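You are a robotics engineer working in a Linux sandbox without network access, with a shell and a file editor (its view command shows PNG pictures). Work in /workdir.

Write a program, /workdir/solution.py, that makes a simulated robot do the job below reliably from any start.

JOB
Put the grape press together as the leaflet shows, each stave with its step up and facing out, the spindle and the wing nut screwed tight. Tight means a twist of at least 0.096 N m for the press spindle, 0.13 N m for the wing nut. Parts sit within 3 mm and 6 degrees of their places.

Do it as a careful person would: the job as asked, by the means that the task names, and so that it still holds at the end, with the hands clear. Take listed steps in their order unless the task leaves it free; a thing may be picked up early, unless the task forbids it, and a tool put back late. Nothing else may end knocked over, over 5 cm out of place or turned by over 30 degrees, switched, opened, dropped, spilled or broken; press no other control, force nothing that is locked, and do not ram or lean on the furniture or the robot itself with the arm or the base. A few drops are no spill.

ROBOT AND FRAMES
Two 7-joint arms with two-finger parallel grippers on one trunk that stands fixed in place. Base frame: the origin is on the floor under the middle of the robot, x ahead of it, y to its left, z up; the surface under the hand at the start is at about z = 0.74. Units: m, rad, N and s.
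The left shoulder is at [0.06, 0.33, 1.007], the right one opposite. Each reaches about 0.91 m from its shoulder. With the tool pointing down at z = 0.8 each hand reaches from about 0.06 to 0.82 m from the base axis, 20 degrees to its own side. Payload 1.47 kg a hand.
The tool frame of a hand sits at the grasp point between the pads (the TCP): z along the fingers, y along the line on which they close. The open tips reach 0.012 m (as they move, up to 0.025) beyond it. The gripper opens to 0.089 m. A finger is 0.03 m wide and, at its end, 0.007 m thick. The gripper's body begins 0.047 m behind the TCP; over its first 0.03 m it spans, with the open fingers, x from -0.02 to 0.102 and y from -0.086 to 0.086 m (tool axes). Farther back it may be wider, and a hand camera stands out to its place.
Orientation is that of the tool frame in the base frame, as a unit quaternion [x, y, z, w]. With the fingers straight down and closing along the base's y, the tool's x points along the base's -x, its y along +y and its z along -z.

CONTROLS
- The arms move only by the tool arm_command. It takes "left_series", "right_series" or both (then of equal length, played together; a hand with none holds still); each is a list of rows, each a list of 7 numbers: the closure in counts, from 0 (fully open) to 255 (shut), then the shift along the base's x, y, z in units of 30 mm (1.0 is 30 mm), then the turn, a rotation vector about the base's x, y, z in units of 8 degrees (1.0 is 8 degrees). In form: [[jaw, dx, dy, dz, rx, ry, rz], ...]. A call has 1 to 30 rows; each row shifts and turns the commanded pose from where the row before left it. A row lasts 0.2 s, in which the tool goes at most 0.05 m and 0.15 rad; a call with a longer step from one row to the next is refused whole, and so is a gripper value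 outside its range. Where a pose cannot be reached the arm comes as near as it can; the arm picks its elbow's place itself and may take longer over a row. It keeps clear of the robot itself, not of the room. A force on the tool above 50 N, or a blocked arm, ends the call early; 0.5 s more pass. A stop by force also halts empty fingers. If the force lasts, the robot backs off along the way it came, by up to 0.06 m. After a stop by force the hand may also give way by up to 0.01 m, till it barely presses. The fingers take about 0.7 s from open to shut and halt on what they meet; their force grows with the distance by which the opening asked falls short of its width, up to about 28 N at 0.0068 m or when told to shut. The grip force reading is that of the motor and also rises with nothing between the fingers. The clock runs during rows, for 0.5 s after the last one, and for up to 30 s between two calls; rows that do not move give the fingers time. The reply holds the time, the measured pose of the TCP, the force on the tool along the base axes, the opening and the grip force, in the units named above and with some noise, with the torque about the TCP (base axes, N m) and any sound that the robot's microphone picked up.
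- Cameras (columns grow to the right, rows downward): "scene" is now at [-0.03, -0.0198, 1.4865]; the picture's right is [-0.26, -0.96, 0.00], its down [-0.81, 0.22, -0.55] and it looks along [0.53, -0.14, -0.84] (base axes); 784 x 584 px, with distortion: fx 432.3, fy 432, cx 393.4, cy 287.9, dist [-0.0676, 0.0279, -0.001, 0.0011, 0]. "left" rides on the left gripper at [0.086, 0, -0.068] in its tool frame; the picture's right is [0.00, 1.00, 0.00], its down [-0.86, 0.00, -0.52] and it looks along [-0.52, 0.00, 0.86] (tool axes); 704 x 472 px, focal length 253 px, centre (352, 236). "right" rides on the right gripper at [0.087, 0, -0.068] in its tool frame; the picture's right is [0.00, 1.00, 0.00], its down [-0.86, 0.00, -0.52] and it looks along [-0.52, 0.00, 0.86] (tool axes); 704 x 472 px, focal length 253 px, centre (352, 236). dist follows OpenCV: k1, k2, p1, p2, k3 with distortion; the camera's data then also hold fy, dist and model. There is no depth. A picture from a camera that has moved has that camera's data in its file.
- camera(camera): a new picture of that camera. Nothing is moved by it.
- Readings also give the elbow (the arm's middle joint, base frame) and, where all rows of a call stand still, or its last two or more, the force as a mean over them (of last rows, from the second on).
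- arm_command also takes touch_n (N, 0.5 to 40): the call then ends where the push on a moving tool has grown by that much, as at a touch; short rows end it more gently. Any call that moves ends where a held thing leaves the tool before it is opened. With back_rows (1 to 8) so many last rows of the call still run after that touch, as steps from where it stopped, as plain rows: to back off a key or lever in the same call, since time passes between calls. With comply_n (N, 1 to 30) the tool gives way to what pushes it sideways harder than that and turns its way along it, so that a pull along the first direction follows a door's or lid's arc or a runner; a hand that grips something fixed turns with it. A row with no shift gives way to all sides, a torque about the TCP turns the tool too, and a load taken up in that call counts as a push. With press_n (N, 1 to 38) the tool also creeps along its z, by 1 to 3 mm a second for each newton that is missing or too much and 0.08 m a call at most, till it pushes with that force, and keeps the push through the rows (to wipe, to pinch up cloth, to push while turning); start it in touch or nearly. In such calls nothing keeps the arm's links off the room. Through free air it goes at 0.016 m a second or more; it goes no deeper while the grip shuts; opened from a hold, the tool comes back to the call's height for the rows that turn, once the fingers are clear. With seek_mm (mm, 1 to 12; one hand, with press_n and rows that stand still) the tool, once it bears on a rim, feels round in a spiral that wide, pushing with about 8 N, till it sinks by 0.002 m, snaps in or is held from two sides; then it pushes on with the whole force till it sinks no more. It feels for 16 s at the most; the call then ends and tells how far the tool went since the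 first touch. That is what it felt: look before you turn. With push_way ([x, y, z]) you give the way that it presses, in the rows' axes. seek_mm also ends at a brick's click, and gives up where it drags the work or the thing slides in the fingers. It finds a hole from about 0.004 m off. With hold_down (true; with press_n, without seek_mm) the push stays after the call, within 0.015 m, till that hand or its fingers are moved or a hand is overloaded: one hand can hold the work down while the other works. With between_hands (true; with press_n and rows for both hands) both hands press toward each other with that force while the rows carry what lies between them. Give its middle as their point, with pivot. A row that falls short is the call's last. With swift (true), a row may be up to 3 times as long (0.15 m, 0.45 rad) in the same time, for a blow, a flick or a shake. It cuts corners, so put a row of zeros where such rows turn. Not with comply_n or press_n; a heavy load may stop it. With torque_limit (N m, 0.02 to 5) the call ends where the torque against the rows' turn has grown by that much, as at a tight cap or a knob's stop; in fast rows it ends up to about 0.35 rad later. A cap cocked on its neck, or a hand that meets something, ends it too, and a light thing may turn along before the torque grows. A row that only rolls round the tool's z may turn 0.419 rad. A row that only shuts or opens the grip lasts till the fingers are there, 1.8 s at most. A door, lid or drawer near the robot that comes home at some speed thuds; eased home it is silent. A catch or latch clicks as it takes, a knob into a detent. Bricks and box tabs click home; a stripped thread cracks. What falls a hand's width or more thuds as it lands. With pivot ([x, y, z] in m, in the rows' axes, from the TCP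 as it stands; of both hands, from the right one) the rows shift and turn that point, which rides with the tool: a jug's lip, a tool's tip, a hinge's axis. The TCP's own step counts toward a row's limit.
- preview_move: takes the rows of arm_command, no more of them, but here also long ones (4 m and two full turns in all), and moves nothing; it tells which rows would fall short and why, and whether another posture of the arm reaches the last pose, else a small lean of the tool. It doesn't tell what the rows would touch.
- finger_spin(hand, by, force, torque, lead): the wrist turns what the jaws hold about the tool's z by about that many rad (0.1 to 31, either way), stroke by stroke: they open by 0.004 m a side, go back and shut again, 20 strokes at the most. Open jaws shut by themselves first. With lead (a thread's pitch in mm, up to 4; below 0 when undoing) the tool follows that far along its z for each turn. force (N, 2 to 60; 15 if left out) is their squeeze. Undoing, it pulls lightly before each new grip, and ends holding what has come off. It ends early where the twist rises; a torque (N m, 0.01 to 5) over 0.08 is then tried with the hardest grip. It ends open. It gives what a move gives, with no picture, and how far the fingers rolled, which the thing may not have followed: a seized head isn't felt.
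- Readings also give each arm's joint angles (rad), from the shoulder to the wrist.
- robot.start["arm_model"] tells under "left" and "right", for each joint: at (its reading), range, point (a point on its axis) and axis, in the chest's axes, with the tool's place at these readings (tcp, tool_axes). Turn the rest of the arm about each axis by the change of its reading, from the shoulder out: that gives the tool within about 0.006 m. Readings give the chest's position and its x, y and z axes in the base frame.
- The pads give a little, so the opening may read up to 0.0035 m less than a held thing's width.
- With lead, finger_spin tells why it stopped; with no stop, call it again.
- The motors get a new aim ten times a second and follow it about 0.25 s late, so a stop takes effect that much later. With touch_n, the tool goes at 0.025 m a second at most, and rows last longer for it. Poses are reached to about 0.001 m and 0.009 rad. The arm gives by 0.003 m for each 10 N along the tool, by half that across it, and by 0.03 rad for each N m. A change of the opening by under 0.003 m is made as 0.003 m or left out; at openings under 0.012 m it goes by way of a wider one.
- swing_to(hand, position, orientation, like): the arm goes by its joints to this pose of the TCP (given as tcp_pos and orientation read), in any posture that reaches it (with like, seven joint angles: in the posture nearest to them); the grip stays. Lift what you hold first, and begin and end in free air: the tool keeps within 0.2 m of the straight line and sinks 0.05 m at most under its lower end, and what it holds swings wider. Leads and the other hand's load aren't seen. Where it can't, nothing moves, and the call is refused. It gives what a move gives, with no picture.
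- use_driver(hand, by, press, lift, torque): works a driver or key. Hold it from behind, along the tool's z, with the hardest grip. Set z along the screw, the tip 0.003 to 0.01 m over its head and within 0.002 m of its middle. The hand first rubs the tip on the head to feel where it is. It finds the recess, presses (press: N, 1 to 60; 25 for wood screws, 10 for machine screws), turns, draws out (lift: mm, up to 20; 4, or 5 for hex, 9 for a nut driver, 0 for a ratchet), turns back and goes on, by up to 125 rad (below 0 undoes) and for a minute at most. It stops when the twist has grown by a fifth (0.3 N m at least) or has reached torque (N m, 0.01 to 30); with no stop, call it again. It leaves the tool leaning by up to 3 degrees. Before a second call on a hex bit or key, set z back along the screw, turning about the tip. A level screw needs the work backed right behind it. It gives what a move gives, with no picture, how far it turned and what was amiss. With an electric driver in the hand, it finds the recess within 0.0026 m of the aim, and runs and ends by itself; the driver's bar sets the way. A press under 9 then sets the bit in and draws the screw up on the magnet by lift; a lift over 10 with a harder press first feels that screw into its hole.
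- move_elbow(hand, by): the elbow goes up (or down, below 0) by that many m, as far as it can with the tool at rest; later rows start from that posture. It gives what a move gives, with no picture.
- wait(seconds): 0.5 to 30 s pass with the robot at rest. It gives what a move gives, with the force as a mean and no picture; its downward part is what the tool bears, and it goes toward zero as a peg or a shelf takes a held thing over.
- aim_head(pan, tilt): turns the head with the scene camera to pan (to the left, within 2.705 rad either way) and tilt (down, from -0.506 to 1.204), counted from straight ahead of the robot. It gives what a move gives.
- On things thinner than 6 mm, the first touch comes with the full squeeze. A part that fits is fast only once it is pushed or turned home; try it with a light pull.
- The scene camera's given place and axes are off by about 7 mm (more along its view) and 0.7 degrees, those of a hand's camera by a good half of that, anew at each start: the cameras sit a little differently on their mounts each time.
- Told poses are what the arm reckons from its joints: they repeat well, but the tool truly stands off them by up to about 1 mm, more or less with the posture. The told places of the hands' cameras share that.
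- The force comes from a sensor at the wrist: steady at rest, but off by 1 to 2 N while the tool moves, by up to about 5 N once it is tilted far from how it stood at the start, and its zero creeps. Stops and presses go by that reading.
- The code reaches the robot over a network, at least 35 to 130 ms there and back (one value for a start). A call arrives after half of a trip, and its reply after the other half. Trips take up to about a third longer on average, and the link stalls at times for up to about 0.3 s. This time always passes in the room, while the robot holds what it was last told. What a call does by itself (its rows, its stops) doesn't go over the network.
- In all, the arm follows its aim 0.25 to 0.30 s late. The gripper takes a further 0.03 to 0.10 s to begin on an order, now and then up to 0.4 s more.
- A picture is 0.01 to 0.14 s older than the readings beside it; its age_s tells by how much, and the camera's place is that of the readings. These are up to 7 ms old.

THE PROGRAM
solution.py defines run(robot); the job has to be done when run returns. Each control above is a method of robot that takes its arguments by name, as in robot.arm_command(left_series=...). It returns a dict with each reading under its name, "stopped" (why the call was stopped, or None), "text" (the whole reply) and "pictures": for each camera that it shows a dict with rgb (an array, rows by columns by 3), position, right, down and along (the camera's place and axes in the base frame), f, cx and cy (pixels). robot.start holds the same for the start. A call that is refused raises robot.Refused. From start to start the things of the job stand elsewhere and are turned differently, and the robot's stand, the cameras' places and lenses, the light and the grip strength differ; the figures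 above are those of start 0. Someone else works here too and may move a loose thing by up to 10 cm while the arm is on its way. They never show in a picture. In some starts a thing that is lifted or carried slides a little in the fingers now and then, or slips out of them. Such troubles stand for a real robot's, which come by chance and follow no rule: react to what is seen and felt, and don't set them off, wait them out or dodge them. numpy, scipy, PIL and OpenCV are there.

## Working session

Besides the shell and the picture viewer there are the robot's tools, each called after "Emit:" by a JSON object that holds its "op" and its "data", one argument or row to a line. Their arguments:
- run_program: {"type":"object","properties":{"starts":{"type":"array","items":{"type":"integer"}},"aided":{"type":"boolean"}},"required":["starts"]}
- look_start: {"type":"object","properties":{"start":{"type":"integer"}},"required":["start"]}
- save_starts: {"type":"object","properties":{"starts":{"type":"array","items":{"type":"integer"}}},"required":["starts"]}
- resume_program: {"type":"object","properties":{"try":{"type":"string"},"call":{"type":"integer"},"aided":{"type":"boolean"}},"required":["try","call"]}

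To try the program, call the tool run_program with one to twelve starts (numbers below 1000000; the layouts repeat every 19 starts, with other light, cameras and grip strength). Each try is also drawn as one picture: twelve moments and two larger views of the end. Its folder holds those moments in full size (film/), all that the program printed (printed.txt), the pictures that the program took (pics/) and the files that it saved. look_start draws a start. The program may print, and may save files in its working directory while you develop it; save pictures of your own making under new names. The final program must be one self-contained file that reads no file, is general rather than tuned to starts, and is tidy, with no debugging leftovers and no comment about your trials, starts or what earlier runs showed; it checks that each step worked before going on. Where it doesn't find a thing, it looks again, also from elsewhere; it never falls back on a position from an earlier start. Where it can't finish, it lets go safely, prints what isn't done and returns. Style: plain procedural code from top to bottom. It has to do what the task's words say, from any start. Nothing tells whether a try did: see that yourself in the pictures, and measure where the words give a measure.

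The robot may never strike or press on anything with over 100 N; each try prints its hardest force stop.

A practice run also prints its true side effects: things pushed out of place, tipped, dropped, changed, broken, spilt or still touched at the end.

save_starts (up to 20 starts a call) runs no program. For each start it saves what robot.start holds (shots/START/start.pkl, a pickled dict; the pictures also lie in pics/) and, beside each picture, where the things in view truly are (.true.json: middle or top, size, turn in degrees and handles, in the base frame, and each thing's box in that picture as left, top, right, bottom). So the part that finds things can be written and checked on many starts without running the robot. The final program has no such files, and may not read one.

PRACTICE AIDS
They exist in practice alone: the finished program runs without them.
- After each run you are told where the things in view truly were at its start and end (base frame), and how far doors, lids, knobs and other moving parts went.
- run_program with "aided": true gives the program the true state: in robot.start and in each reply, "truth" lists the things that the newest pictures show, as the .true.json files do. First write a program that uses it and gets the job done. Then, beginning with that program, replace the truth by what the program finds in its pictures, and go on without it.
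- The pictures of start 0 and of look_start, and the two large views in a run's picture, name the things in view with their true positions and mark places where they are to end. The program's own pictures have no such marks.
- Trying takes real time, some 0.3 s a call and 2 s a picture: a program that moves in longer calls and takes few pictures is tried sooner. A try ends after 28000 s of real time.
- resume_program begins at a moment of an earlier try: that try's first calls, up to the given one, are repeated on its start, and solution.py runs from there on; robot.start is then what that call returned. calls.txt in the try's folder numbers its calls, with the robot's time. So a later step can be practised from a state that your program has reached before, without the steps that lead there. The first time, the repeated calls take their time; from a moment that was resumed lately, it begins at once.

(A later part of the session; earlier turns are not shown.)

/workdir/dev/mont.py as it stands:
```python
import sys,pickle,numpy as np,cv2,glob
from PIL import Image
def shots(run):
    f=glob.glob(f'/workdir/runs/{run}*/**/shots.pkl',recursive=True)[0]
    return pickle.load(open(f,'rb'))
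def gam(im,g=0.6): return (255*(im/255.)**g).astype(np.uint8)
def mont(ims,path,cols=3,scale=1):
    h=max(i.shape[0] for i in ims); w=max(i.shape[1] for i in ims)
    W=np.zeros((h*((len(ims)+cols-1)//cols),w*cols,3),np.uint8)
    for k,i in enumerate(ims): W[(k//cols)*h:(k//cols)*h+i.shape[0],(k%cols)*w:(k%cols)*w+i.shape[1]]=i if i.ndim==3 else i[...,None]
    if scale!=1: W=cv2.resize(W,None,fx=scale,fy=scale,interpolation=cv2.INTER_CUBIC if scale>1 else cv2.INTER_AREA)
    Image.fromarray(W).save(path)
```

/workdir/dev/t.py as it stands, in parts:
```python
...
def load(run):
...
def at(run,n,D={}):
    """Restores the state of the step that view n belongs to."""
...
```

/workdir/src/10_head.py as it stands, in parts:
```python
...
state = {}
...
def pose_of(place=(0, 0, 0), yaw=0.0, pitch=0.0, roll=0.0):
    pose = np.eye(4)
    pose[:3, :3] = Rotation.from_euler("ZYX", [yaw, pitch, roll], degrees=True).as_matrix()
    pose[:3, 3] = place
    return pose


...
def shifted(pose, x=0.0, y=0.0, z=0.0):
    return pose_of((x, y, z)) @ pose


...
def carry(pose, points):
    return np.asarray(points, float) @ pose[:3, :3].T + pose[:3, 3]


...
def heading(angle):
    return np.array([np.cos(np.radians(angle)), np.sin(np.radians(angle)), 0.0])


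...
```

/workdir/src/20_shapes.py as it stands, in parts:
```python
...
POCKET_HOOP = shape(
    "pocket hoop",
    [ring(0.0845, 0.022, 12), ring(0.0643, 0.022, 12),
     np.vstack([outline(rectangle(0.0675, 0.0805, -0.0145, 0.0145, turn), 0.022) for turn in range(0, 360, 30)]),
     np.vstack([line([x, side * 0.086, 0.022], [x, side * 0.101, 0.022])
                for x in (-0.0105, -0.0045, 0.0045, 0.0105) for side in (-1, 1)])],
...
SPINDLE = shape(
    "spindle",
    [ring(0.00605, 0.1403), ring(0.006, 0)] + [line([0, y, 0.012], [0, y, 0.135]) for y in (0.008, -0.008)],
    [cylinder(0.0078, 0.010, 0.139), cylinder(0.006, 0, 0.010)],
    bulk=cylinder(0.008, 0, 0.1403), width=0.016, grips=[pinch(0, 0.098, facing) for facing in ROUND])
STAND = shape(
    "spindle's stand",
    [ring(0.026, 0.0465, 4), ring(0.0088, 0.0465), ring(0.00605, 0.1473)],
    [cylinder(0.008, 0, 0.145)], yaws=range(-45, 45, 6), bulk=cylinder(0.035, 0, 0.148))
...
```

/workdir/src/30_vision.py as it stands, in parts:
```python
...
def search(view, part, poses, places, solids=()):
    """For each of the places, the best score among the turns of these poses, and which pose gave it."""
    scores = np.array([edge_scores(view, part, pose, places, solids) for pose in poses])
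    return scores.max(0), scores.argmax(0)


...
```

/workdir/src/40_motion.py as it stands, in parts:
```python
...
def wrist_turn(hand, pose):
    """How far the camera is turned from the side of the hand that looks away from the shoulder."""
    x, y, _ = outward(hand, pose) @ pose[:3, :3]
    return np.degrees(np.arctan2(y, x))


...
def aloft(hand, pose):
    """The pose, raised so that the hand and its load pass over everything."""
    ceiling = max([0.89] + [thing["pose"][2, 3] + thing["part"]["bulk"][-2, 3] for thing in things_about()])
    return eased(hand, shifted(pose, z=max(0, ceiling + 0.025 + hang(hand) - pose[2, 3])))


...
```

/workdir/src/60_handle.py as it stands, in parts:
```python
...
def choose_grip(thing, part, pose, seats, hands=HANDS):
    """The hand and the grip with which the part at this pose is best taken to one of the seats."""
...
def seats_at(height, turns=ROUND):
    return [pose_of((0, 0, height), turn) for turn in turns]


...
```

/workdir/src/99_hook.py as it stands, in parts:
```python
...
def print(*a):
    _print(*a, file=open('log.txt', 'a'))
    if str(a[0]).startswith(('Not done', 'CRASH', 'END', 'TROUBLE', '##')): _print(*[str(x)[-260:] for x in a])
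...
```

```bash
cd /workdir && ls runs | tr '\n' ' ' && cat > dev/t28.py <<'E'
exec(open('/workdir/dev/t.py').read())
import os,re
runs={}
for d in sorted(glob.glob('/workdir/runs/02[3-7]_start*')):
    if os.path.exists(d+'/dev.pkl'): runs[int(d.split('start')[1])%19]=os.path.basename(d)
def dist(h,p):
    t=wrist_turn(h,p); return np.linalg.norm(carry(p,-0.076*heading(t)-[0,0,0.247])-state[h]['shoulder'])
for k in sorted(runs):
    r=runs[k]; D=pickle.load(open(f'/workdir/runs/{r}/dev.pkl','rb'))
    key=[s for s in D['snaps'] if s[1]==1]
    if not key: print(k,r,'no'); continue
    at(r,key[0][0]+1)
    out=[]
    for low in (0.15,0.22):
        def reaches(hand,pose):
            return abs(wrist_turn(hand,pose))<158 and low<dist(hand,pose)<0.636
        o=[]
        for th in state['loose']:
            p=th['part']; a=np.eye(4); s={'drain disc':0.04,'pocket hoop':0.04,'top hoop':0.1262,'pressing plate':0.056,'block':0.112,'wing nut':0.1795,"spindle's stand":0.056}.get(p['name'])
            if s is None: continue
            if p is STAND: p=SPINDLE; a=pose_of((0,0,0.007))
            h,g=choose_grip(th,p,th['pose']@a,seats_at(s,(0,180)) if p is POCKET_HOOP else seats_at(s))
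            if h is None: o.append(p['name']+' NONE'); continue
            G=th['pose']@a@g; d=min(dist(h,x) for x in (G,shifted(G,z=0.075),aloft(h,G)))
            if d<0.26: o.append('%s %s %.3f'%(p['name'],h[0],d))
        out.append(o)
    print(k,r,*out)
E
python3 dev/t28.py
```

```text
002_start0 003_start0 004_start0 005_start0 006_start0 007_start0 008_start0 009_start0 010_start0 011_start0 012_start0 013_start19 013_start21 014_start0 014_start26 014_start30 014_start35 014_start41 014_start9 015_start19 015_start21 016_start0 016_start19 016_start21 017_start0 017_start19 017_start21 018_start0 019_start0 019_start9 020_start21 020_start57 020_start66 021_start77 021_start78 021_start79 021_start80 021_start81 021_start82 021_start83 021_start84 021_start86 021_start87 022_start19 022_start21 022_start76 022_start85 022_start88 022_start89 022_start90 022_start91 022_start92 022_start93 022_start94 022_start97 023_start76 024_start89 025_start100 025_start101 025_start102 025_start103 025_start104 025_start105 025_start106 025_start107 025_start108 025_start109 025_start112 025_start114 026_start102 027_start120 027_start121 027_start122 027_start123 027_start124 027_start125 027_start126 027_start127 027_start128 027_start129 027_start130 027_start131 028_start121 0 025_start114 ['block l 0.192', 'pressing plate r 0.255', 'wing nut r 0.202'] ['block l 0.220', 'pressing plate r 0.255', 'wing nut NONE']
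5 025_start100 ['top hoop l 0.239', 'block l 0.179', 'pressing plate r 0.193', 'wing nut r 0.188'] ['top hoop l 0.239', 'block l 0.257', 'pressing plate NONE']
6 027_start120 ['top hoop l 0.259', 'block l 0.156'] ['top hoop l 0.259', 'block l 0.221']
7 027_start121 ['block l 0.149'] ['block l 0.247']
8 027_start122 ['top hoop l 0.176', 'block l 0.154', 'block l 0.199', 'pressing plate r 0.240'] ['top hoop l 0.233', 'block l 0.227', 'block l 0.236', 'pressing plate r 0.240']
9 027_start123 ['top hoop l 0.256', 'block l 0.159', 'block l 0.175', 'pressing plate r 0.192', 'drain disc r 0.177', 'wing nut l 0.224'] ['top hoop l 0.256', 'block l 0.243', 'block l 0.242', 'drain disc NONE', 'wing nut l 0.224']
10 027_start124 ['block l 0.172', 'top hoop l 0.238'] ['block l 0.232', 'top hoop l 0.238']
11 027_start125 ['top hoop l 0.226', 'block l 0.225', 'block l 0.157', 'pressing plate r 0.245', 'drain disc r 0.221'] ['top hoop l 0.226', 'block l 0.225', 'block l 0.229', 'pressing plate r 0.245', 'drain disc r 0.221']
12 027_start126 ['block l 0.209', 'block l 0.154'] ['block l 0.218', 'block l 0.227']
13 027_start127 ['top hoop l 0.211', 'block l 0.163', 'pressing plate r 0.224'] ['top hoop l 0.230', 'block l 0.235', 'pressing plate r 0.224']
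14 027_start128 ['top hoop l 0.196', 'block l 0.170', 'pressing plate r 0.177', 'drain disc r 0.211'] ['top hoop l 0.236', 'block l 0.242', 'drain disc NONE']
15 027_start129 ['block l 0.258', 'block l 0.181', 'pressing plate r 0.226'] ['block l 0.258', 'block l 0.248', 'pressing plate r 0.226']
16 027_start130 ['block l 0.259'] ['block l 0.259']
17 027_start131 ['top hoop l 0.154', 'block l 0.199', 'pressing plate r 0.191', 'drain disc r 0.191'] ['top hoop l 0.226', 'drain disc NONE']
```

```bash
cd /workdir && grep -h "SET block" runs/02[3-7]_start*/log.txt | awk '{print $3,$5,$7,$8,$9,$10}' | tr '\n' ';' ; echo; for r in 027_start128 ; do grep -n -B14 "SET block" runs/$r/log.txt | cut -c1-200; done
```

```text
left 10 [-2.2 -0.4 1.3] ;left 4 [ 1. -0.6 1.;left 4 [1.1 0.4 1.5] ;left 4 [ 0.2 -0.4 0.7];left 4 [33.2 -0.9 52.2] ;left 4 [ 0.1 -0.2 1.4];left 52 [-1.4 -3.1 3.3] ;left 4 [ 0.2 -0.8 1.2];left 4 [ 0.8 -1. 0.5];left 4 [ 0.9 -0.9 0.9];left 10 [-1.6 0.7 1.6] ;left 16 [-2. 0.4 1.9] ;left 4 [0.6 1. 1. ];left 4 [0.1 0.9 0.6] ;left 4 [ 0.6 -2.1 1.7];left 13 [-1.2 -2.4 -0.8] ;left 4 [1.5 0.6 1.1] ;left 4 [1.5 0.4 0.5] ;left 7 [ 0.4 -1.1 4.2];left 4 [ 0.7 -0. 1.;left 4 [ 0.3 -0. 0.2];left 16 [-2.5 -0.4 2.4] ;left 4 [-0.9 -0.3 0.2] ;left 4 [1.1 0. 0.9] ;left 4 [ 1.1 -0.2 0.8];left 4 [1.1 0.4 0.5] ;left 4 [0.3 0.4 0.1] ;left 4 [0.8 1. 0.7] ;left 4 [1. 0.6 0.4] ;left 4 [12. 0.6 21.1] ;left 13 [-0.8 -0.5 1.7] ;left 19 [-0.2 -2.7 0.6] ;left 4 [ 0. -0.9 0.1];left 4 [0.6 0.5 0.9] ;left 4 [0.4 0.6 1. ];left 10 [-1.2 -0.5 1.1] ;left 10 [-0.5 1.7 0.4] ;
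620-   FIT v546 sight/refit block [594.1 462.9 739.9|-0.0 t0.0] q0.82 moved [0.0 0.3 0.2|0.0 t0.0]
621- c547 1097 l fetch/grasp [582.0 459.4 813.4|15.0 t32.0] F[-0.4, 0.6, 0.5] T[-0.09, -0.02, -0.04] w70.1 
622- c548 1099 l fetch/grasp [582.5 459.6 783.1|15.0 t32.0] F[-0.5, 0.6, 0.6] T[-0.1, -0.02, -0.06] w70.1 
623- c549 1101 l fetch/grasp [582.3 459.5 773.3|15.0 t32.0] F[-0.5, 0.6, 0.4] T[-0.1, -0.04, -0.06] w70.1 
624- c550 1103 l grasp/set_jaws [582.3 459.5 773.3|15.0 t32.0] F[-0.6, 0.5, 0.6] T[-0.11, -0.03, -0.07] w50.8 
625- c551 1104 l grasp/rise [582.9 459.6 794.1|15.0 t32.0] F[-0.7, 0.6, 0.0] T[-0.1, -0.06, -0.06] w50.8 
626- c552 1107 l bring/travel [582.1 460.0 990.5|15.0 t32.0] F[-0.6, 0.5, -0.3] T[-0.07, -0.08, -0.06] w50.8 
627- c553 1110 l travel/swing [458.8 -82.9 989.9|-46.7 t31.9] F[-1.1, 0.1, -2.2] T[-0.13, -0.25, 0.06] w50.8 
628-  HELD block [-2.5 -0.2 -1.3] tilt 0.8
629-   FIT v555 bring/see_press press [467.0 -92.0 739.5|-1.8 t0.0] q0.72 moved [-0.1 0.6 -0.2|0.1 t0.0]
630- c556 1115 l put_on/set_in [461.2 -84.4 967.5|-46.8 t31.9] F[-1.4, -0.1, -2.2] T[-0.11, -0.28, 0.09] w50.8 
631- c557 1116 l put_on/set_in [460.2 -85.0 967.3|-46.8 t31.9] F[-1.2, -0.2, -2.2] T[-0.08, -0.27, 0.1] w50.8 
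632- c558 1121 l sink/rise [459.9 -84.8 952.7|-46.8 t31.9] F[-1.3, 0.0, -1.8] T[-0.07, -0.2, 0.06] w50.8 
633- c559 1126 l sink/rise [459.8 -84.3 909.4|-46.8 t31.9] F[-3.4, 1.8, -1.5] T[-0.09, -0.28, 0.09] w50.5 ['stopped in row 20 (left hand): TOUCH']
634:  SET block left calls 4 off [12.   0.6 21.1]
--
653-   FIT v576 bring/see_press press [467.1 -92.0 738.6|-2.0 t0.0] q0.71 moved [-0.2 -0.3 -1.1|0.1 t0.0]
654- c577 1158 l put_on/set_in [457.4 -82.3 966.0|-47.0 t31.7] F[-1.5, 0.1, -2.1] T[-0.12, -0.27, 0.08] w48.0 
655- c578 1160 l put_on/set_in [459.6 -82.7 965.3|-47.0 t31.7] F[-1.5, 0.0, -2.2] T[-0.11, -0.28, 0.09] w48.0 
656- c579 1163 l sink/rise [459.8 -82.0 958.8|-47.0 t31.7] F[-1.5, -0.1, -1.0] T[-0.08, -0.29, 0.1] w48.0 ['stopped in row 12 (left hand): TOUCH']
657- c580 1164 l set_in/rise [459.6 -81.8 965.1|-47.0 t31.7] F[-1.5, 0.0, -2.0] T[-0.1, -0.27, 0.08] w48.0 
658- c581 1166 l put_on/set_in [457.6 -82.7 964.8|-47.0 t31.7] F[-1.5, -0.1, -2.1] T[-0.1, -0.29, 0.09] w48.0 
659- c582 1168 l sink/rise [457.3 -82.5 956.0|-47.0 t31.7] F[-1.7, 0.6, -1.9] T[-0.09, -0.22, 0.06] w48.0 ['stopped in row 12 (left hand): TOUCH']
660- c583 1170 l set_in/rise [457.6 -82.4 962.6|-47.0 t31.8] F[-1.2, 0.1, -1.8] T[-0.09, -0.24, 0.06] w48.0 
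661- c584 1171 l put_on/set_in [458.8 -84.1 962.3|-47.0 t31.8] F[-1.4, 0.2, -2.2] T[-0.14, -0.28, 0.07] w48.0 
662- c585 1174 l sink/rise [459.0 -84.2 958.8|-47.0 t31.8] F[-1.4, 0.1, -0.9] T[-0.12, -0.26, 0.08] w48.0 ['stopped in row 10 (left hand): TOUCH']
663- c586 1175 l set_in/rise [459.1 -84.3 964.7|-47.0 t31.8] F[-1.2, 0.2, -2.0] T[-0.14, -0.23, 0.06] w48.0 
664- c587 1177 l put_on/set_in [458.1 -80.8 964.5|-47.0 t31.8] F[-1.1, 0.1, -2.1] T[-0.11, -0.24, 0.05] w48.0 
665- c588 1181 l sink/rise [457.8 -81.1 950.1|-46.9 t31.8] F[-3.2, -0.9, -1.7] T[-0.16, -0.19, 0.02] w48.0 
666- c589 1187 l sink/rise [457.8 -80.8 912.8|-47.1 t31.8] F[-5.5, 0.8, 3.6] T[-0.03, -0.15, 0.03] w48.0 
667:  SET block left calls 13 off [-0.8 -0.5  1.7]
```

```bash
cd /workdir && for r in 022_start90 027_start124 027_start123; do echo == $r; grep -n -B9 -A2 "slipped" runs/$r/log.txt | cut -c1-260 | head -40; done; echo; grep -c slipped runs/02[0-7]*/log.txt | grep -v ":0"; grep -n -A22 "STEP 16" runs/027_start127/log.txt | cut -c1-220
```

```text
== 022_start90
508- c446 858 r sight/set_jaws [425.0 -489.4 967.9|84.7 t0.3] F[-0.8, -0.5, 0.0] T[0.08, -0.14, 0.0] w36.0 
509-   FIT v447 sight/refit spindle's stand [424.7 -489.1 740.7|9.6 t0.0] q0.99 moved [0.3 -0.0 -0.1|-0.0 t0.0]
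510- c448 860 r fetch/grasp [424.2 -489.3 933.0|84.7 t0.1] F[-0.4, -0.7, 0.3] T[0.12, -0.06, 0.02] w36.0 
511- c449 862 r fetch/grasp [424.5 -489.4 902.4|84.7 t0.1] F[-0.7, -0.3, 0.4] T[0.05, -0.11, 0.0] w36.0 
512- c450 864 r fetch/grasp [425.0 -489.7 893.1|84.7 t0.1] F[-0.8, -0.4, 0.3] T[0.08, -0.12, 0.01] w36.0 
513- c451 866 r grasp/set_jaws [425.0 -489.7 893.2|84.7 t0.1] F[-0.7, -0.6, 0.4] T[0.09, -0.12, 0.01] w15.6 
514- c452 868 r grasp/rise [424.7 -489.4 952.2|84.7 t0.1] F[-0.6, -0.7, -2.0] T[0.11, -0.09, -0.01] w15.6 
515- c453 870 r bring/travel [425.0 -488.8 1065.2|84.7 t0.1] F[-0.6, -0.5, -1.9] T[0.1, -0.1, 0.0] w15.6 
516- c454 872 r travel/swing [494.2 -203.8 1067.1|142.3 t0.7] F[-0.9, 5.7, -1.0] T[-0.57, -0.12, -0.01] w0.0 ['heard: thud', 'stopped (right hand): the held thing left the tool; the commanded pose is now the measured one']
517:TROUBLE c454 the spindle slipped out of the fingers [494.2 -203.8 1067.1|142.3 t0.7]
518- c455 873 r let_go/set_jaws [495.7 -210.6 1067.9|141.4 t0.7] F[-0.6, -0.5, 0.1] T[0.08, -0.07, 0.0] w9.9 
519- c456 875 r let_go/rise [496.0 -210.4 1093.0|141.4 t0.7] F[-0.7, -0.7, 0.0] T[0.12, -0.11, 0.0] w9.9 
== 027_start124
587- c514 947 r sight/set_jaws [525.7 -477.1 944.8|89.1 t0.2] F[-0.3, -0.8, -0.4] T[0.12, -0.04, 0.0] w35.6 
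588-   FIT v515 sight/refit spindle's stand [526.2 -477.5 739.5|-1.2 t0.0] q0.96 moved [0.3 0.2 -0.4|0.7 t0.0]
589- c516 949 r fetch/grasp [526.4 -477.2 909.9|89.1 t0.2] F[0.0, -0.7, -0.2] T[0.09, 0.0, 0.0] w35.6 
590- c517 951 r fetch/grasp [526.6 -477.4 879.8|89.1 t0.2] F[-0.1, -0.7, -0.4] T[0.1, -0.02, 0.0] w35.6 
591- c518 953 r fetch/grasp [526.4 -477.2 869.3|89.1 t0.2] F[0.0, -0.6, -0.4] T[0.08, 0.01, 0.0] w35.6 
592- c519 955 r grasp/set_jaws [526.4 -477.2 869.4|89.1 t0.2] F[0.2, -0.7, -0.2] T[0.09, 0.01, 0.0] w16.1 
593- c520 957 r grasp/rise [526.4 -477.9 929.3|89.1 t0.2] F[-0.2, -0.6, -2.4] T[0.07, -0.03, -0.01] w16.1 
594- c521 959 r bring/travel [526.2 -478.0 1042.6|89.0 t0.2] F[-0.2, -0.3, -2.4] T[0.04, -0.03, -0.01] w16.1 
595- c522 961 r travel/swing [562.1 -40.8 1043.8|164.5 t0.6] F[0.0, -0.2, -0.6] T[0.03, 0.0, 0.0] w0.0 ['stopped (right hand): the held thing left the tool; the commanded pose is now the measured one']
596:TROUBLE c522 the spindle slipped out of the fingers [562.1 -40.8 1043.8|164.5 t0.6]
597- c523 962 r let_go/set_jaws [562.4 -41.9 1043.6|164.4 t0.6] F[-0.2, -0.6, -0.4] T[0.08, -0.03, 0.0] w9.9 
598- c524 964 r let_go/rise [562.0 -41.9 1068.6|164.4 t0.6] F[0.0, -0.6, -0.4] T[0.1, 0.0, -0.01] w9.9 
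== 027_start123
615-   FIT v542 sight/refit pressing plate [310.8 -249.1 740.4|2.2 t0.0] q0.85 moved [-0.1 0.7 -0.0|2.2 t0.0]
616- c543 1029 r fetch/grasp [311.1 -249.1 842.9|77.2 t0.1] F[0.0, -0.4, 0.2] T[0.04, 0.01, 0.02] w56.0 
617- c544 1031 r fetch/grasp [311.0 -249.0 812.6|77.1 t0.1] F[-0.4, 0.5, 0.4] T[-0.08, -0.04, 0.02] w56.0 
618- c545 1033 r fetch/grasp [311.2 -249.0 802.8|77.1 t0.1] F[-0.1, 0.2, 0.5] T[-0.04, -0.01, 0.02] w56.0 
619- c546 1034 r grasp/set_jaws [311.1 -249.0 802.8|77.1 t0.1] F[-0.4, -0.1, 0.4] T[0.02, -0.05, 0.03] w37.1 
620- c547 1036 r grasp/rise [310.6 -249.2 822.7|77.1 t0.1] F[-0.1, 0.6, -1.3] T[-0.09, -0.01, 0.02] w37.1 
621- c548 1038 r bring/travel [311.3 -249.4 1018.7|77.1 t0.2] F[0.2, 0.3, 0.5] T[-0.06, 0.03, 0.02] w13.1 ['heard: thud', 'stopped in row 8 (right hand): the held thing left the tool; the commanded pose is now the measured one']
622-TROUBLE c548 the right arm was stopped on its way up
623- c549 1039 r travel/swing [311.3 -249.3 1018.5|77.1 t0.1] F[-0.2, 0.3, 0.7] T[-0.04, -0.02, 0.02] w0.0 
624:TROUBLE c549 the pressing plate slipped out of the fingers [311.3 -249.3 1018.5|77.1 t0.1]
625- c550 1040 r let_go/set_jaws [311.3 -249.3 1018.5|77.1 t0.1] F[-0.1, 0.3, 0.7] T[-0.05, -0.01, 0.02] w9.9 
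626- c551 1042 r let_go/rise [310.8 -249.3 1044.1|77.1 t0.1] F[0.0, 0.0, 0.2] T[-0.01, 0.01, 0.01] w9.9 
--
716- c631 1200 l sight/travel [250.1 98.2 848.6|-121.8 t0.1] F[-0.5, -0.2, -0.2] T[0.03, -0.08, 0.0] w60.8 
717- c632 1202 l sight/set_jaws [250.1 98.2 848.6|-121.8 t0.1] F[-0.6, -0.2, -0.4] T[0.03, -0.09, 0.0] w47.7 
718-   FIT v633 sight/refit wing nut [250.3 98.7 740.8|81.3 t0.0] q0.86 moved [-0.2 -0.2 0.1|-0.2 t0.0]
719- c634 1203 l fetch/grasp [250.2 98.8 813.8|-121.4 t0.1] F[-0.5, -0.1, -0.3] T[0.01, -0.08, 0.0] w47.7 
720- c635 1206 l fetch/grasp [250.3 98.7 783.9|-121.4 t0.1] F[-0.5, -0.4, -0.4] T[0.06, -0.09, 0.0] w47.7 
721- c636 1208 l fetch/grasp [250.5 98.5 773.8|-121.4 t0.1] F[-0.6, -0.2, -0.3] T[0.03, -0.09, 0.0] w47.7 
722- c637 1209 l grasp/set_jaws [250.5 98.5 773.8|-121.4 t0.1] F[-0.4, -0.1, -0.3] T[0.01, -0.06, 0.0] w27.5 
723- c638 1211 l grasp/rise [250.8 98.4 793.4|-121.4 t0.1] F[-0.6, -0.1, -2.1] T[0.01, -0.1, -0.01] w27.5 
724- c639 1212 l bring/travel [250.2 98.7 963.2|-121.4 t0.3] F[-0.5, -0.3, -0.5] T[0.05, -0.09, -0.01] w0.0 ['heard: thud', 'stopped in row 7 (left hand): the held thing left the tool; the commanded pose is now the measured one']
725:TROUBLE c639 the wing nut slipped out of the fingers [250.2 98.7 963.2|-121.4 t0.3]
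726- c640 1214 l let_go/set_jaws [250.3 98.5 963.4|-121.4 t0.3] F[-0.5, -0.2, -0.4] T[0.03, -0.09, -0.01] w9.9 
727- c641 1215 l let_go/rise [250.0 98.6 988.2|-121.4 t0.3] F[-0.5, -0.3, -0.5] T[0.05, -0.09, -0.01] w9.9 

runs/020_start57/log.txt:1
runs/021_start81/log.txt:1
runs/021_start82/log.txt:1
runs/021_start83/log.txt:1
runs/021_start86/log.txt:1
runs/022_start21/log.txt:2
runs/022_start90/log.txt:1
runs/022_start94/log.txt:1
runs/023_start76/log.txt:1
runs/025_start100/log.txt:1
runs/027_start123/log.txt:2
runs/027_start124/log.txt:1
runs/027_start127/log.txt:1
593:STEP 16 the spindle  call 518 cpu 50
594- c519 999 l travel/swing [299.4 360.4 1099.8|0.1 t0.3] F[-0.9, -0.2, -0.8] T[0.01, -0.14, 0.0] w14.0 
595- c520 1002 r travel/swing [521.3 -537.7 944.6|94.3 t0.3] F[-0.5, 0.5, -0.2] T[-0.09, -0.12, 0.03] w21.9 
596- c521 1003 r sight/set_jaws [520.8 -538.2 944.7|94.3 t0.0] F[-0.3, 0.7, -0.4] T[-0.12, -0.08, 0.02] w35.9 
597-   FIT v522 sight/refit spindle's stand [521.6 -538.3 738.9|4.2 t0.0] q0.94 moved [-0.2 -0.3 -0.3|-0.0 t0.0]
598- c523 1005 r fetch/grasp [521.3 -538.3 908.7|94.3 t0.2] F[-0.1, 0.5, -0.2] T[-0.08, -0.06, 0.02] w35.9 
599- c524 1007 r fetch/grasp [521.4 -538.4 879.0|94.3 t0.2] F[-0.2, 0.5, -0.1] T[-0.1, -0.07, 0.03] w35.9 
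600- c525 1009 r fetch/grasp [521.8 -538.5 868.7|94.3 t0.2] F[-0.2, 0.4, 0.1] T[-0.08, -0.06, 0.02] w35.9 
601- c526 1011 r grasp/set_jaws [521.8 -538.6 868.9|94.3 t0.2] F[-0.3, 0.4, 0.0] T[-0.1, -0.03, 0.02] w15.9 
602- c527 1014 r grasp/rise [521.8 -538.3 928.6|94.3 t0.2] F[-0.1, 0.4, -2.5] T[-0.07, -0.06, 0.02] w15.9 
603- c528 1015 r bring/travel [521.6 -538.4 1043.2|94.3 t0.2] F[-0.2, 0.5, -2.3] T[-0.09, -0.09, 0.03] w15.9 
604- c529 1017 r travel/swing [510.0 -87.7 1043.0|164.6 t0.2] F[-0.3, 0.6, -2.2] T[-0.09, -0.09, 0.03] w15.9 
605- c530 1020 r bring/travel [510.5 -88.0 949.1|164.6 t0.1] F[-0.4, 0.4, -2.1] T[-0.08, -0.09, 0.03] w15.9 
606-   FIT v531 bring/see_press press [511.5 -89.3 739.3|-0.5 t0.0] q0.76 moved [0.2 0.2 0.1|-0.5 t0.0]
607- c532 1022 r screw_in_spindle/set_in [511.0 -89.6 946.4|164.6 t0.1] F[-1.1, -1.5, -1.8] T[-0.09, -0.07, 0.02] w15.9 ['stopped in row 3 (right hand): TOUCH']
608- c533 1023 r screw_in_spindle/set_in [510.9 -89.5 946.4|164.6 t0.1] F[-0.9, -1.9, -2.4] T[-0.12, -0.09, 0.02] w15.9 
609- c534 1024 r sink/rise [511.0 -89.5 946.4|164.6 t0.2] F[-1.2, -2.3, -2.3] T[-0.11, -0.09, 0.03] w15.9 ['stopped in row 4 (right hand): TOUCH']
610- c535 1026 r sink/rise [511.0 -89.5 946.4|164.6 t0.2] F[-1.3, -2.2, -1.9] T[-0.16, -0.07, 0.03] w15.9 ['stopped in row 4 (right hand): TOUCH']
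611-  SET spindle right calls 4 off [ 0.6 -0.3 28.3]
612- c536 1027 r screw_down/set_jaws [511.0 -89.5 946.4|164.6 t0.2] F[-1.2, -2.4, -2.1] T[-0.12, -0.08, 0.02] w15.9 
613- c537 1030 r stroke/turn [511.3 -89.4 945.3|-15.4 t0.3] F[0.3, -2.6, -1.0] T[-0.1, -0.04, 0.03] w15.9 
614- c538 1032 r sink/rise [511.3 -89.4 945.3|-15.4 t0.3] F[0.3, -2.8, -1.2] T[-0.08, -0.06, 0.03] w15.9 
615- c539 1033 r screw_down/rise [511.4 -89.4 945.3|-15.3 t0.2] F[-1.1, -3.1, -3.9] T[-0.09, -0.06, 0.03] w15.9 ['stopped in row 6 (right hand): TOUCH']
```

```bash
cd /workdir && grep "slipped" runs/02[012567]*/log.txt | cut -c1-150; echo; grep "SET spindle" runs/02[012567]*/log.txt | awk '{print $NF}' | tr '\n' ' '; echo; for p in "wing nut" "pressing plate" "block"; do echo $p; grep -h "HELD $p" runs/02[2567]*/log.txt | sed 's/.*\[//; s/\].*//' | awk '{printf "%s ", $3}'; echo; done; ls runs/02[012567]*/log.txt | wc -l
```

```text
runs/020_start57/log.txt:TROUBLE c567 the spindle slipped out of the fingers
runs/021_start81/log.txt:TROUBLE c400 the spindle slipped out of the fingers [462.6 -140.8 1013.9|-15.1 t0.1]
runs/021_start82/log.txt:TROUBLE c389 the spindle slipped out of the fingers [562.7 -39.2 1021.6|-14.9 t0.1]
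runs/021_start83/log.txt:TROUBLE c886 the wing nut slipped out of the fingers [562.6 -89.8 989.1|-23.5 t0.5]
runs/021_start86/log.txt:TROUBLE c425 the spindle slipped out of the fingers [562.2 -38.9 1018.2|-15.4 t0.5]
runs/022_start21/log.txt:TROUBLE c511 the top hoop slipped out of the fingers [420.6 105.0 953.7|-92.9 t0.4]
runs/022_start21/log.txt:TROUBLE c681 the wing nut slipped out of the fingers [398.7 -51.1 911.7|150.2 t0.1]
runs/022_start90/log.txt:TROUBLE c454 the spindle slipped out of the fingers [494.2 -203.8 1067.1|142.3 t0.7]
runs/022_start94/log.txt:TROUBLE c544 the top hoop slipped out of the fingers [377.5 177.1 954.0|-87.6 t0.2]
runs/025_start100/log.txt:TROUBLE c74 the drain disc slipped out of the fingers [335.0 -630.6 948.6|74.6 t0.1]
runs/027_start123/log.txt:TROUBLE c549 the pressing plate slipped out of the fingers [311.3 -249.3 1018.5|77.1 t0.1]
runs/027_start123/log.txt:TROUBLE c639 the wing nut slipped out of the fingers [250.2 98.7 963.2|-121.4 t0.3]
runs/027_start124/log.txt:TROUBLE c522 the spindle slipped out of the fingers [562.1 -40.8 1043.8|164.5 t0.6]
runs/027_start127/log.txt:TROUBLE c490 the top hoop slipped out of the fingers [266.7 128.0 955.2|-73.7 t0.4]

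] 0.] ] 0.] ] 0.] 0.] 0.] 0.] 0.7] 1.4] 0.8] 1.4] 1.1] 1.2] 0.8] 1.3] 1.7] 0.7] 1.5] 0.6] 1.3] 0.9] 0.9] 0.8] 1.5] 1.1] 1.1] ] 1.6] 0.5] 0.9] 0.4] ] 2.7] 1.4] 0.8] 28.3] 1.1] ] 1.2] 1.5] 
wing nut
0.7 1.3 2.2 1.1 1.2 1.1 0.7 1.3 0.8 -0. 0.9 1. 1.8 1.2 0.5 0.9 0.4 0.6 1.6 0.6 0.3 0.3 0.4 0.7 1.1 0.3 0.7 
pressing plate
0.4 0.2 1.9 0.2 1. 0.9 1.6 1. 0.5 3.7 0.7 1.6 0.4 0.7 0.7 0.9 0.6 0.2 0.4 0.7 1.1 0.5 1.4 0.1 0.1 -0. 0.6 1.9 0. 0.9 
block
-1. -0.3 -0.8 0.5 -0.5 -0.2 -1.4 -0.7 1.4 -0.5 -0.5 -0.9 -0.9 -0.7 -0.4 -0.3 -0.6 -1.4 0.3 0.7 -0.5 1.2 0.6 -2.2 -2.2 -0.4 -0.2 -0.1 -1.2 -1.1 -0.4 -1.3 -1.5 -0.9 -1.5 -0.3 -0.5 1.5 -0.4 -0.5 -1. -0.6 -0.5 -0.4 -0.3 -0.2 0.4 -0.2 0.7 0. 0.5 -1.3 0.4 -0.5 0.1 -1.8 -2.3 -1.4 -0.6 
50
```

```bash
cd /workdir && for r in 020_start57 021_start81 021_start82 021_start86 021_start83 022_start21; do echo == $r; grep -n -B5  "\(spindle\|nut\) slipped" runs/$r/log.txt | cut -c1-240 | head -12; done
```

```text
== 020_start57
633- c563 1008 r fetch/grasp [540.5 -614.5 932.7|94.6 t0.2] F[0.4, 0.0, 0.6] T[0.02, 0.06, 0.0] w35.9 
634- c564 1010 r fetch/grasp [540.5 -614.0 902.2|94.6 t0.2] F[0.3, -0.3, 0.6] T[0.04, 0.05, 0.0] w35.9 
635- c565 1012 r fetch/grasp [541.2 -613.5 892.2|94.6 t0.2] F[0.5, -0.4, 0.4] T[0.06, 0.07, 0.01] w35.9 
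636- c566 1014 r grasp/set_jaws [540.9 -614.1 892.6|94.6 t0.2] F[0.7, -0.1, 0.9] T[0.04, 0.04, 0.0] w15.6 
637- c567 1015 r grasp/rise [540.9 -614.2 929.3|94.6 t0.3] F[0.6, -0.6, 0.9] T[0.08, 0.09, 0.0] w0.0 ['stopped in row 5 (right hand): the held thing left the tool; the commanded pose is now the measured one']
638:TROUBLE c567 the spindle slipped out of the fingers
== 021_start81
462-  SET spindle right calls 3 off [-0.2  0.5  1.3] learnt [ 0.  -0.7 -0. ]
463- c398 772 r stroke/turn [461.6 -139.6 941.1|-14.9 t0.3] F[-5.8, -1.2, 5.6] T[0.0, -0.02, 0.0] w16.0 
464- c399 774 r screw_down/rise [461.6 -139.6 941.1|-14.9 t0.2] F[-3.3, 0.4, -1.8] T[0.04, -0.1, 0.0] w16.0 
465-TROUBLE c399 the thread of the spindle didn't catch
466- c400 775 r free_hand/travel [462.6 -140.8 1013.9|-15.1 t0.1] F[-0.6, -0.1, -0.4] T[0.0, -0.1, -0.01] w0.0 ['stopped in row 4 (right hand): the held thing left the tool; the commanded pose is now the measured one']
467:TROUBLE c400 the spindle slipped out of the fingers [462.6 -140.8 1013.9|-15.1 t0.1]
== 021_start82
447-  SET spindle right calls 3 off [ 0.5 -0.4  1. ] learnt [0. 0. 0.]
448- c387 718 r stroke/turn [562.3 -39.2 941.3|-14.9 t0.2] F[-3.7, -2.9, 2.8] T[-0.03, -0.04, 0.01] w15.6 
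449- c388 720 r screw_down/rise [562.4 -39.2 941.3|-14.9 t0.3] F[-3.6, -1.9, -0.8] T[-0.01, -0.08, 0.02] w15.6 
450-TROUBLE c388 the thread of the spindle didn't catch
451- c389 722 r free_hand/travel [562.7 -39.2 1021.6|-14.9 t0.1] F[-0.9, -0.1, -0.3] T[0.03, -0.12, 0.01] w0.0 ['stopped in row 4 (right hand): the held thing left the tool; the commanded pose is now the measured one']
452:TROUBLE c389 the spindle slipped out of the fingers [562.7 -39.2 1021.6|-14.9 t0.1]
== 021_start86
484-  SET spindle right calls 3 off [ 0.2 -0.3  1. ] learnt [0. 0. 0.]
485- c423 792 r stroke/turn [561.7 -39.5 940.8|-15.1 t0.2] F[-6.2, -3.7, 4.3] T[-0.07, 0.0, 0.01] w16.1 
486- c424 794 r screw_down/rise [561.7 -39.5 940.8|-15.1 t0.3] F[-3.6, -2.5, -1.3] T[0.0, -0.07, 0.01] w16.1 
487-TROUBLE c424 the thread of the spindle didn't catch
488- c425 795 r free_hand/travel [562.2 -38.9 1018.2|-15.4 t0.5] F[-0.9, -0.7, 0.3] T[0.11, -0.11, -0.01] w0.0 ['stopped in row 4 (right hand): the held thing left the tool; the commanded pose is now the measured one']
489:TROUBLE c425 the spindle slipped out of the fingers [562.2 -38.9 1018.2|-15.4 t0.5]
== 021_start83
975-  SET wing nut right calls 3 off [-0.1 -0.4 -0. ] learnt [-0.  0.  0.]
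976- c884 1686 r stroke/turn [562.2 -90.0 951.4|-23.7 t0.4] F[-0.9, -3.2, 6.3] T[0.09, 0.17, 0.02] w27.5 
977- c885 1688 r screw_down/rise [562.0 -90.0 951.4|-23.5 t0.5] F[1.3, -1.5, -2.7] T[0.15, 0.07, -0.01] w27.5 
978-TROUBLE c885 the thread of the wing nut didn't catch
979- c886 1689 r free_hand/travel [562.6 -89.8 989.1|-23.5 t0.5] F[0.8, -1.2, 1.6] T[0.18, 0.13, 0.01] w0.0 ['stopped in row 4 (right hand): the held thing left the tool; the commanded pose is now the measured one']
980:TROUBLE c886 the wing nut slipped out of the fingers [562.6 -89.8 989.1|-23.5 t0.5]
== 022_start21
756- c677 1305 r fetch/grasp [399.2 -50.4 781.4|150.1 t0.1] F[0.7, -0.3, -1.2] T[0.04, 0.09, -0.02] w48.7 
757- c678 1307 r fetch/grasp [399.5 -50.1 771.8|150.1 t0.1] F[0.6, -0.3, -1.0] T[0.04, 0.08, -0.01] w48.7 
758- c679 1309 r grasp/set_jaws [399.5 -50.1 771.9|150.1 t0.1] F[0.9, -0.2, -1.1] T[0.05, 0.1, -0.02] w27.5 
759- c680 1310 r grasp/rise [399.2 -50.9 791.7|150.1 t0.1] F[0.7, -0.3, -2.8] T[0.05, 0.1, -0.02] w27.5 
760- c681 1312 r bring/travel [398.7 -51.1 911.7|150.2 t0.1] F[0.4, -0.5, -1.6] T[0.05, 0.06, -0.03] w0.0 ['stopped in row 5 (right hand): the held thing left the tool; the commanded pose is now the measured one']
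761:TROUBLE c681 the wing nut slipped out of the fingers [398.7 -51.1 911.7|150.2 t0.1]
```

```bash
cd /workdir && cat > dev/t29.py <<'E'
exec(open('/workdir/dev/t.py').read())
import os,re
for d in sorted(glob.glob('/workdir/runs/02[257]_start*')):
    if not os.path.exists(d+'/dev.pkl'): continue
    D=pickle.load(open(d+'/dev.pkl','rb'))
    k=max(D['snaps']); s=pickle.loads(D['snaps'][k])
    b={p['name']:q for p,q in s['built']}
    L=open(d+'/log.txt').read().split('\n')
    sp=[(L[i-1],l) for i,l in enumerate(L) if 'SET pressing' in l]; sh=[l for l in L if 'SET pocket' in l]
    print(os.path.basename(d)[4:],'hoop',b['pocket hoop'][:2,3]*1000 if 'pocket hoop' in b else '', sh[-1][18:] if sh else '','| plate',b['pressing plate'][:3,3]*1000 if 'pressing plate' in b else '', sp[-1][1][21:] if sp else '', re.search(r'F\[.*?\]',sp[-1][0])[0] if sp else '')
E
python3 dev/t29.py; ls runs/027_start121; grep -n -i "hoop\|plate\|base" runs/027_start121/printed.txt | head
```

```text
start19 hoop [ 0.93 -0.19] right calls 4 off [-0.4  0.7 -0.7] | plate [ 0.41  0.32 55.78] right calls 4 off [ 0.  -0.2 -2.2] F[-0.6, 0.3, -1.0]
start21 hoop [-0.03  0.34] right calls 4 off [-0.7 -0.3 -0. ] | plate [ 0.83  0.12 55.92] right calls 4 off [-0.1  0.7 -2.7] F[0.5, -0.4, -2.6]
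start76 hoop [-0.38 -0.82] right calls 4 off [-0.8 -0.4 -0.5] | plate [ 0.65  0.09 55.93] right calls 4 off [-0.4  0.4 -2.4] F[0.3, 0.0, -1.5]
start85 hoop [-0.05  0.06] right calls 4 off [-0.6  0.3 -0.3] | plate [-0.01 -0.23 55.86] right calls 4 off [-0.5 -0.7 -1.7] F[2.3, 1.2, -1.4]
start88 hoop [-0.28 -0.65] right calls 4 off [-0.   0.1 -0.7] | plate [ 0.49 -0.2  55.84] right calls 4 off [-0.1  0.3 -2. ] F[0.0, 0.3, -0.8]
start89 hoop [-0.26 -0.84] right calls 4 off [ 0.5 -0.3 -0.2] | plate [-0.29 -0.24 55.78] right calls 4 off [ 0.2 -0.4 -2.2] F[0.0, -0.3, -0.9]
start90 hoop [ 0.52 -0.75] right calls 4 off [-0.6  0.1 -0.2] | plate   
start91 hoop [-0.04 -0.  ] right calls 4 off [-0.2  0.7 -0.4] | plate [-0.94 -0.4  55.91] right calls 4 off [-0.4 -0.4 -1.8] F[0.2, 0.8, -2.5]
start92 hoop [0.39 0.42] right calls 4 off [ 0.1 -0.1 -0.6] | plate [ 1.59 -1.16 55.79] right calls 4 off [-0.1  0.2 -2.1] F[-0.7, -1.2, -1.9]
start93 hoop [ 0.15 -0.29] right calls 4 off [-0.2  0.3 -0.4] | plate [ 0.96 -0.06 56.39] right calls 4 off [ 0.1 -0.  -2.4] F[0.8, 0.6, -0.3]
start94 hoop [-0.22  0.54] right calls 4 off [-0.1  0.8 -0.4] | plate [-0.25  0.49 55.92] right calls 4 off [-0.4  0.  -2. ] F[0.3, 0.3, -2.2]
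start97 hoop [-0.02 -0.24] right calls 4 off [-0.   0.4  0.2] | plate [ 0.5  -0.53 56.09] right calls 4 off [-0.5 -0.6 -2.1] F[-0.2, -0.1, -1.4]
start100 hoop [0.49 0.03] right calls 4 off [-0.3  0.8 -0.9] | plate [-0.28 -0.04 55.88] right calls 4 off [-0.5 -0.4 -1.1] F[2.7, 0.1, 0.4]
start101 hoop [ 0.66 -0.74] right calls 4 off [-0.2  0.1 -0.5] | plate [ 1.62 -0.06 56.03] right calls 4 off [-0.2  0.4 -1.6] F[-0.2, 0.1, -0.3]
start102 hoop [ 0.83 -0.25] right calls 4 off [-0.8 -0.   0.2] | plate   
start103 hoop [0.04 0.44] right calls 4 off [-0.2  0.3 -0.6] | plate [-0.09  0.16 55.82] right calls 4 off [ 0.  -0.2 -2.4] F[-0.3, -0.1, -1.1]
start104 hoop [-0.39 -0.47] right calls 4 off [-0.3  0.4 -0.4] | plate [ 0.3  -0.44 55.96] right calls 4 off [ 0.4  0.1 -1.9] F[0.0, -0.5, -0.5]
start105 hoop [-0.18 -0.42] right calls 4 off [-0.6  0.  -0.4] | plate [ 0.7  -0.07 55.87] right calls 4 off [-0.1  0.2 -1.8] F[0.2, 0.4, -2.0]
start106 hoop [ 0.32 -0.22] right calls 4 off [0.3 0.5 0.1] | plate [ 0.59 -0.03 55.79] right calls 4 off [ 0.1  0.1 -1.7] F[0.3, -0.1, -0.9]
start107 hoop [0.49 0.57] right calls 4 off [-0.1  0.2 -0.2] | plate [ 0.32  0.17 55.9 ] right calls 4 off [ 0.5  0.3 -2.5] F[0.1, -0.1, -1.4]
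start108 hoop [ 0.33 -0.54] right calls 4 off [-0.  -0.3 -0.9] | plate   
start109 hoop [-0.23  0.19] right calls 4 off [-0.2  0.2 -0.5] | plate [ 0.86  0.96 55.72] right calls 4 off [ 0.2  1.  -2.3] F[0.1, -0.4, -0.3]
start112 hoop [ 0.7  -0.75] right calls 16 off [-2.   0.8 -0.5] | plate   
start114 hoop [0.34 0.55] right calls 4 off [-0.4  1.  -0.3] | plate   
start120 hoop [-0.19  0.41] right calls 4 off [-0.2 -0.1 -0.3] | plate [-0.37 -0.48 55.88] right calls 4 off [-0.2 -0.4 -1.7] F[-0.1, -0.1, -1.4]
start121 hoop [-0.11 -0.35] right calls 4 off [ 0.   0.  -0.4] | plate [ 1.48  0.69 56.23] right calls 4 off [ 0.2  0.4 -1.6] F[-2.2, 1.1, -1.0]
start122 hoop [-0.1   0.57] right calls 4 off [ 0.   0.3 -0.5] | plate [ 0.97  0.61 56.04] right calls 4 off [-0.1  0.1 -1.9] F[0.5, 0.5, -1.6]
start123 hoop [0.06 0.05] right calls 4 off [-0.   0.5 -0.9] | plate [ 0.27  0.29 55.87] right calls 4 off [-0.1 -0.5 -2.1] F[-0.3, -0.2, -1.1]
start124 hoop [-0.   -0.03] right calls 4 off [-0.3  0.4  0.1] | plate   
start125 hoop [0.12 0.37] right calls 4 off [ 0.1 -0.1  0.3] | plate [ 0.01 -0.32 55.76] right calls 4 off [-0.3 -0.3 -0.6] F[3.3, 0.1, 0.5]
start126 hoop [-0.15  0.35] right calls 4 off [-0.1  0.1  0.1] | plate [ 0.36  0.78 55.86] right calls 4 off [ 0.3  0.3 -2.1] F[0.3, 0.3, -0.9]
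start127 hoop [-0.05  0.49] right calls 4 off [-0.2 -0.4 -0. ] | plate [ 0.75  0.59 55.86] right calls 4 off [-0.6 -0.1 -2.2] F[0.1, 0.6, -1.6]
start128 hoop [-0.4   0.16] right calls 4 off [ 0.6  0.1 -0.1] | plate [ 1.24  0.14 56.2 ] right calls 4 off [-0.2 -0.  -2.1] F[0.8, -0.2, -1.2]
start129 hoop [-0.04  0.43] right calls 4 off [ 0.5  0.4 -0.5] | plate [-0.28  0.99 55.9 ] right calls 4 off [-0.3  0.1 -1.3] F[0.6, -0.6, -0.9]
start130 hoop [ 0.19 -0.08] right calls 4 off [-0.1  0.4 -0.2] | plate [ 0.05  0.56 55.85] right calls 4 off [ 0.3  0.1 -2.3] F[0.8, 1.3, -1.7]
start131 hoop [ 0.5  -0.67] right calls 4 off [-0.6  0.3 -0.4] | plate [ 0.55 -1.83 55.88] right calls 4 off [-0.3 -1.1 -1.4] F[3.4, 0.3, 0.2]
calls.txt
dev.pkl
film
film.png
log.txt
pics
printed.txt
solution.py
```

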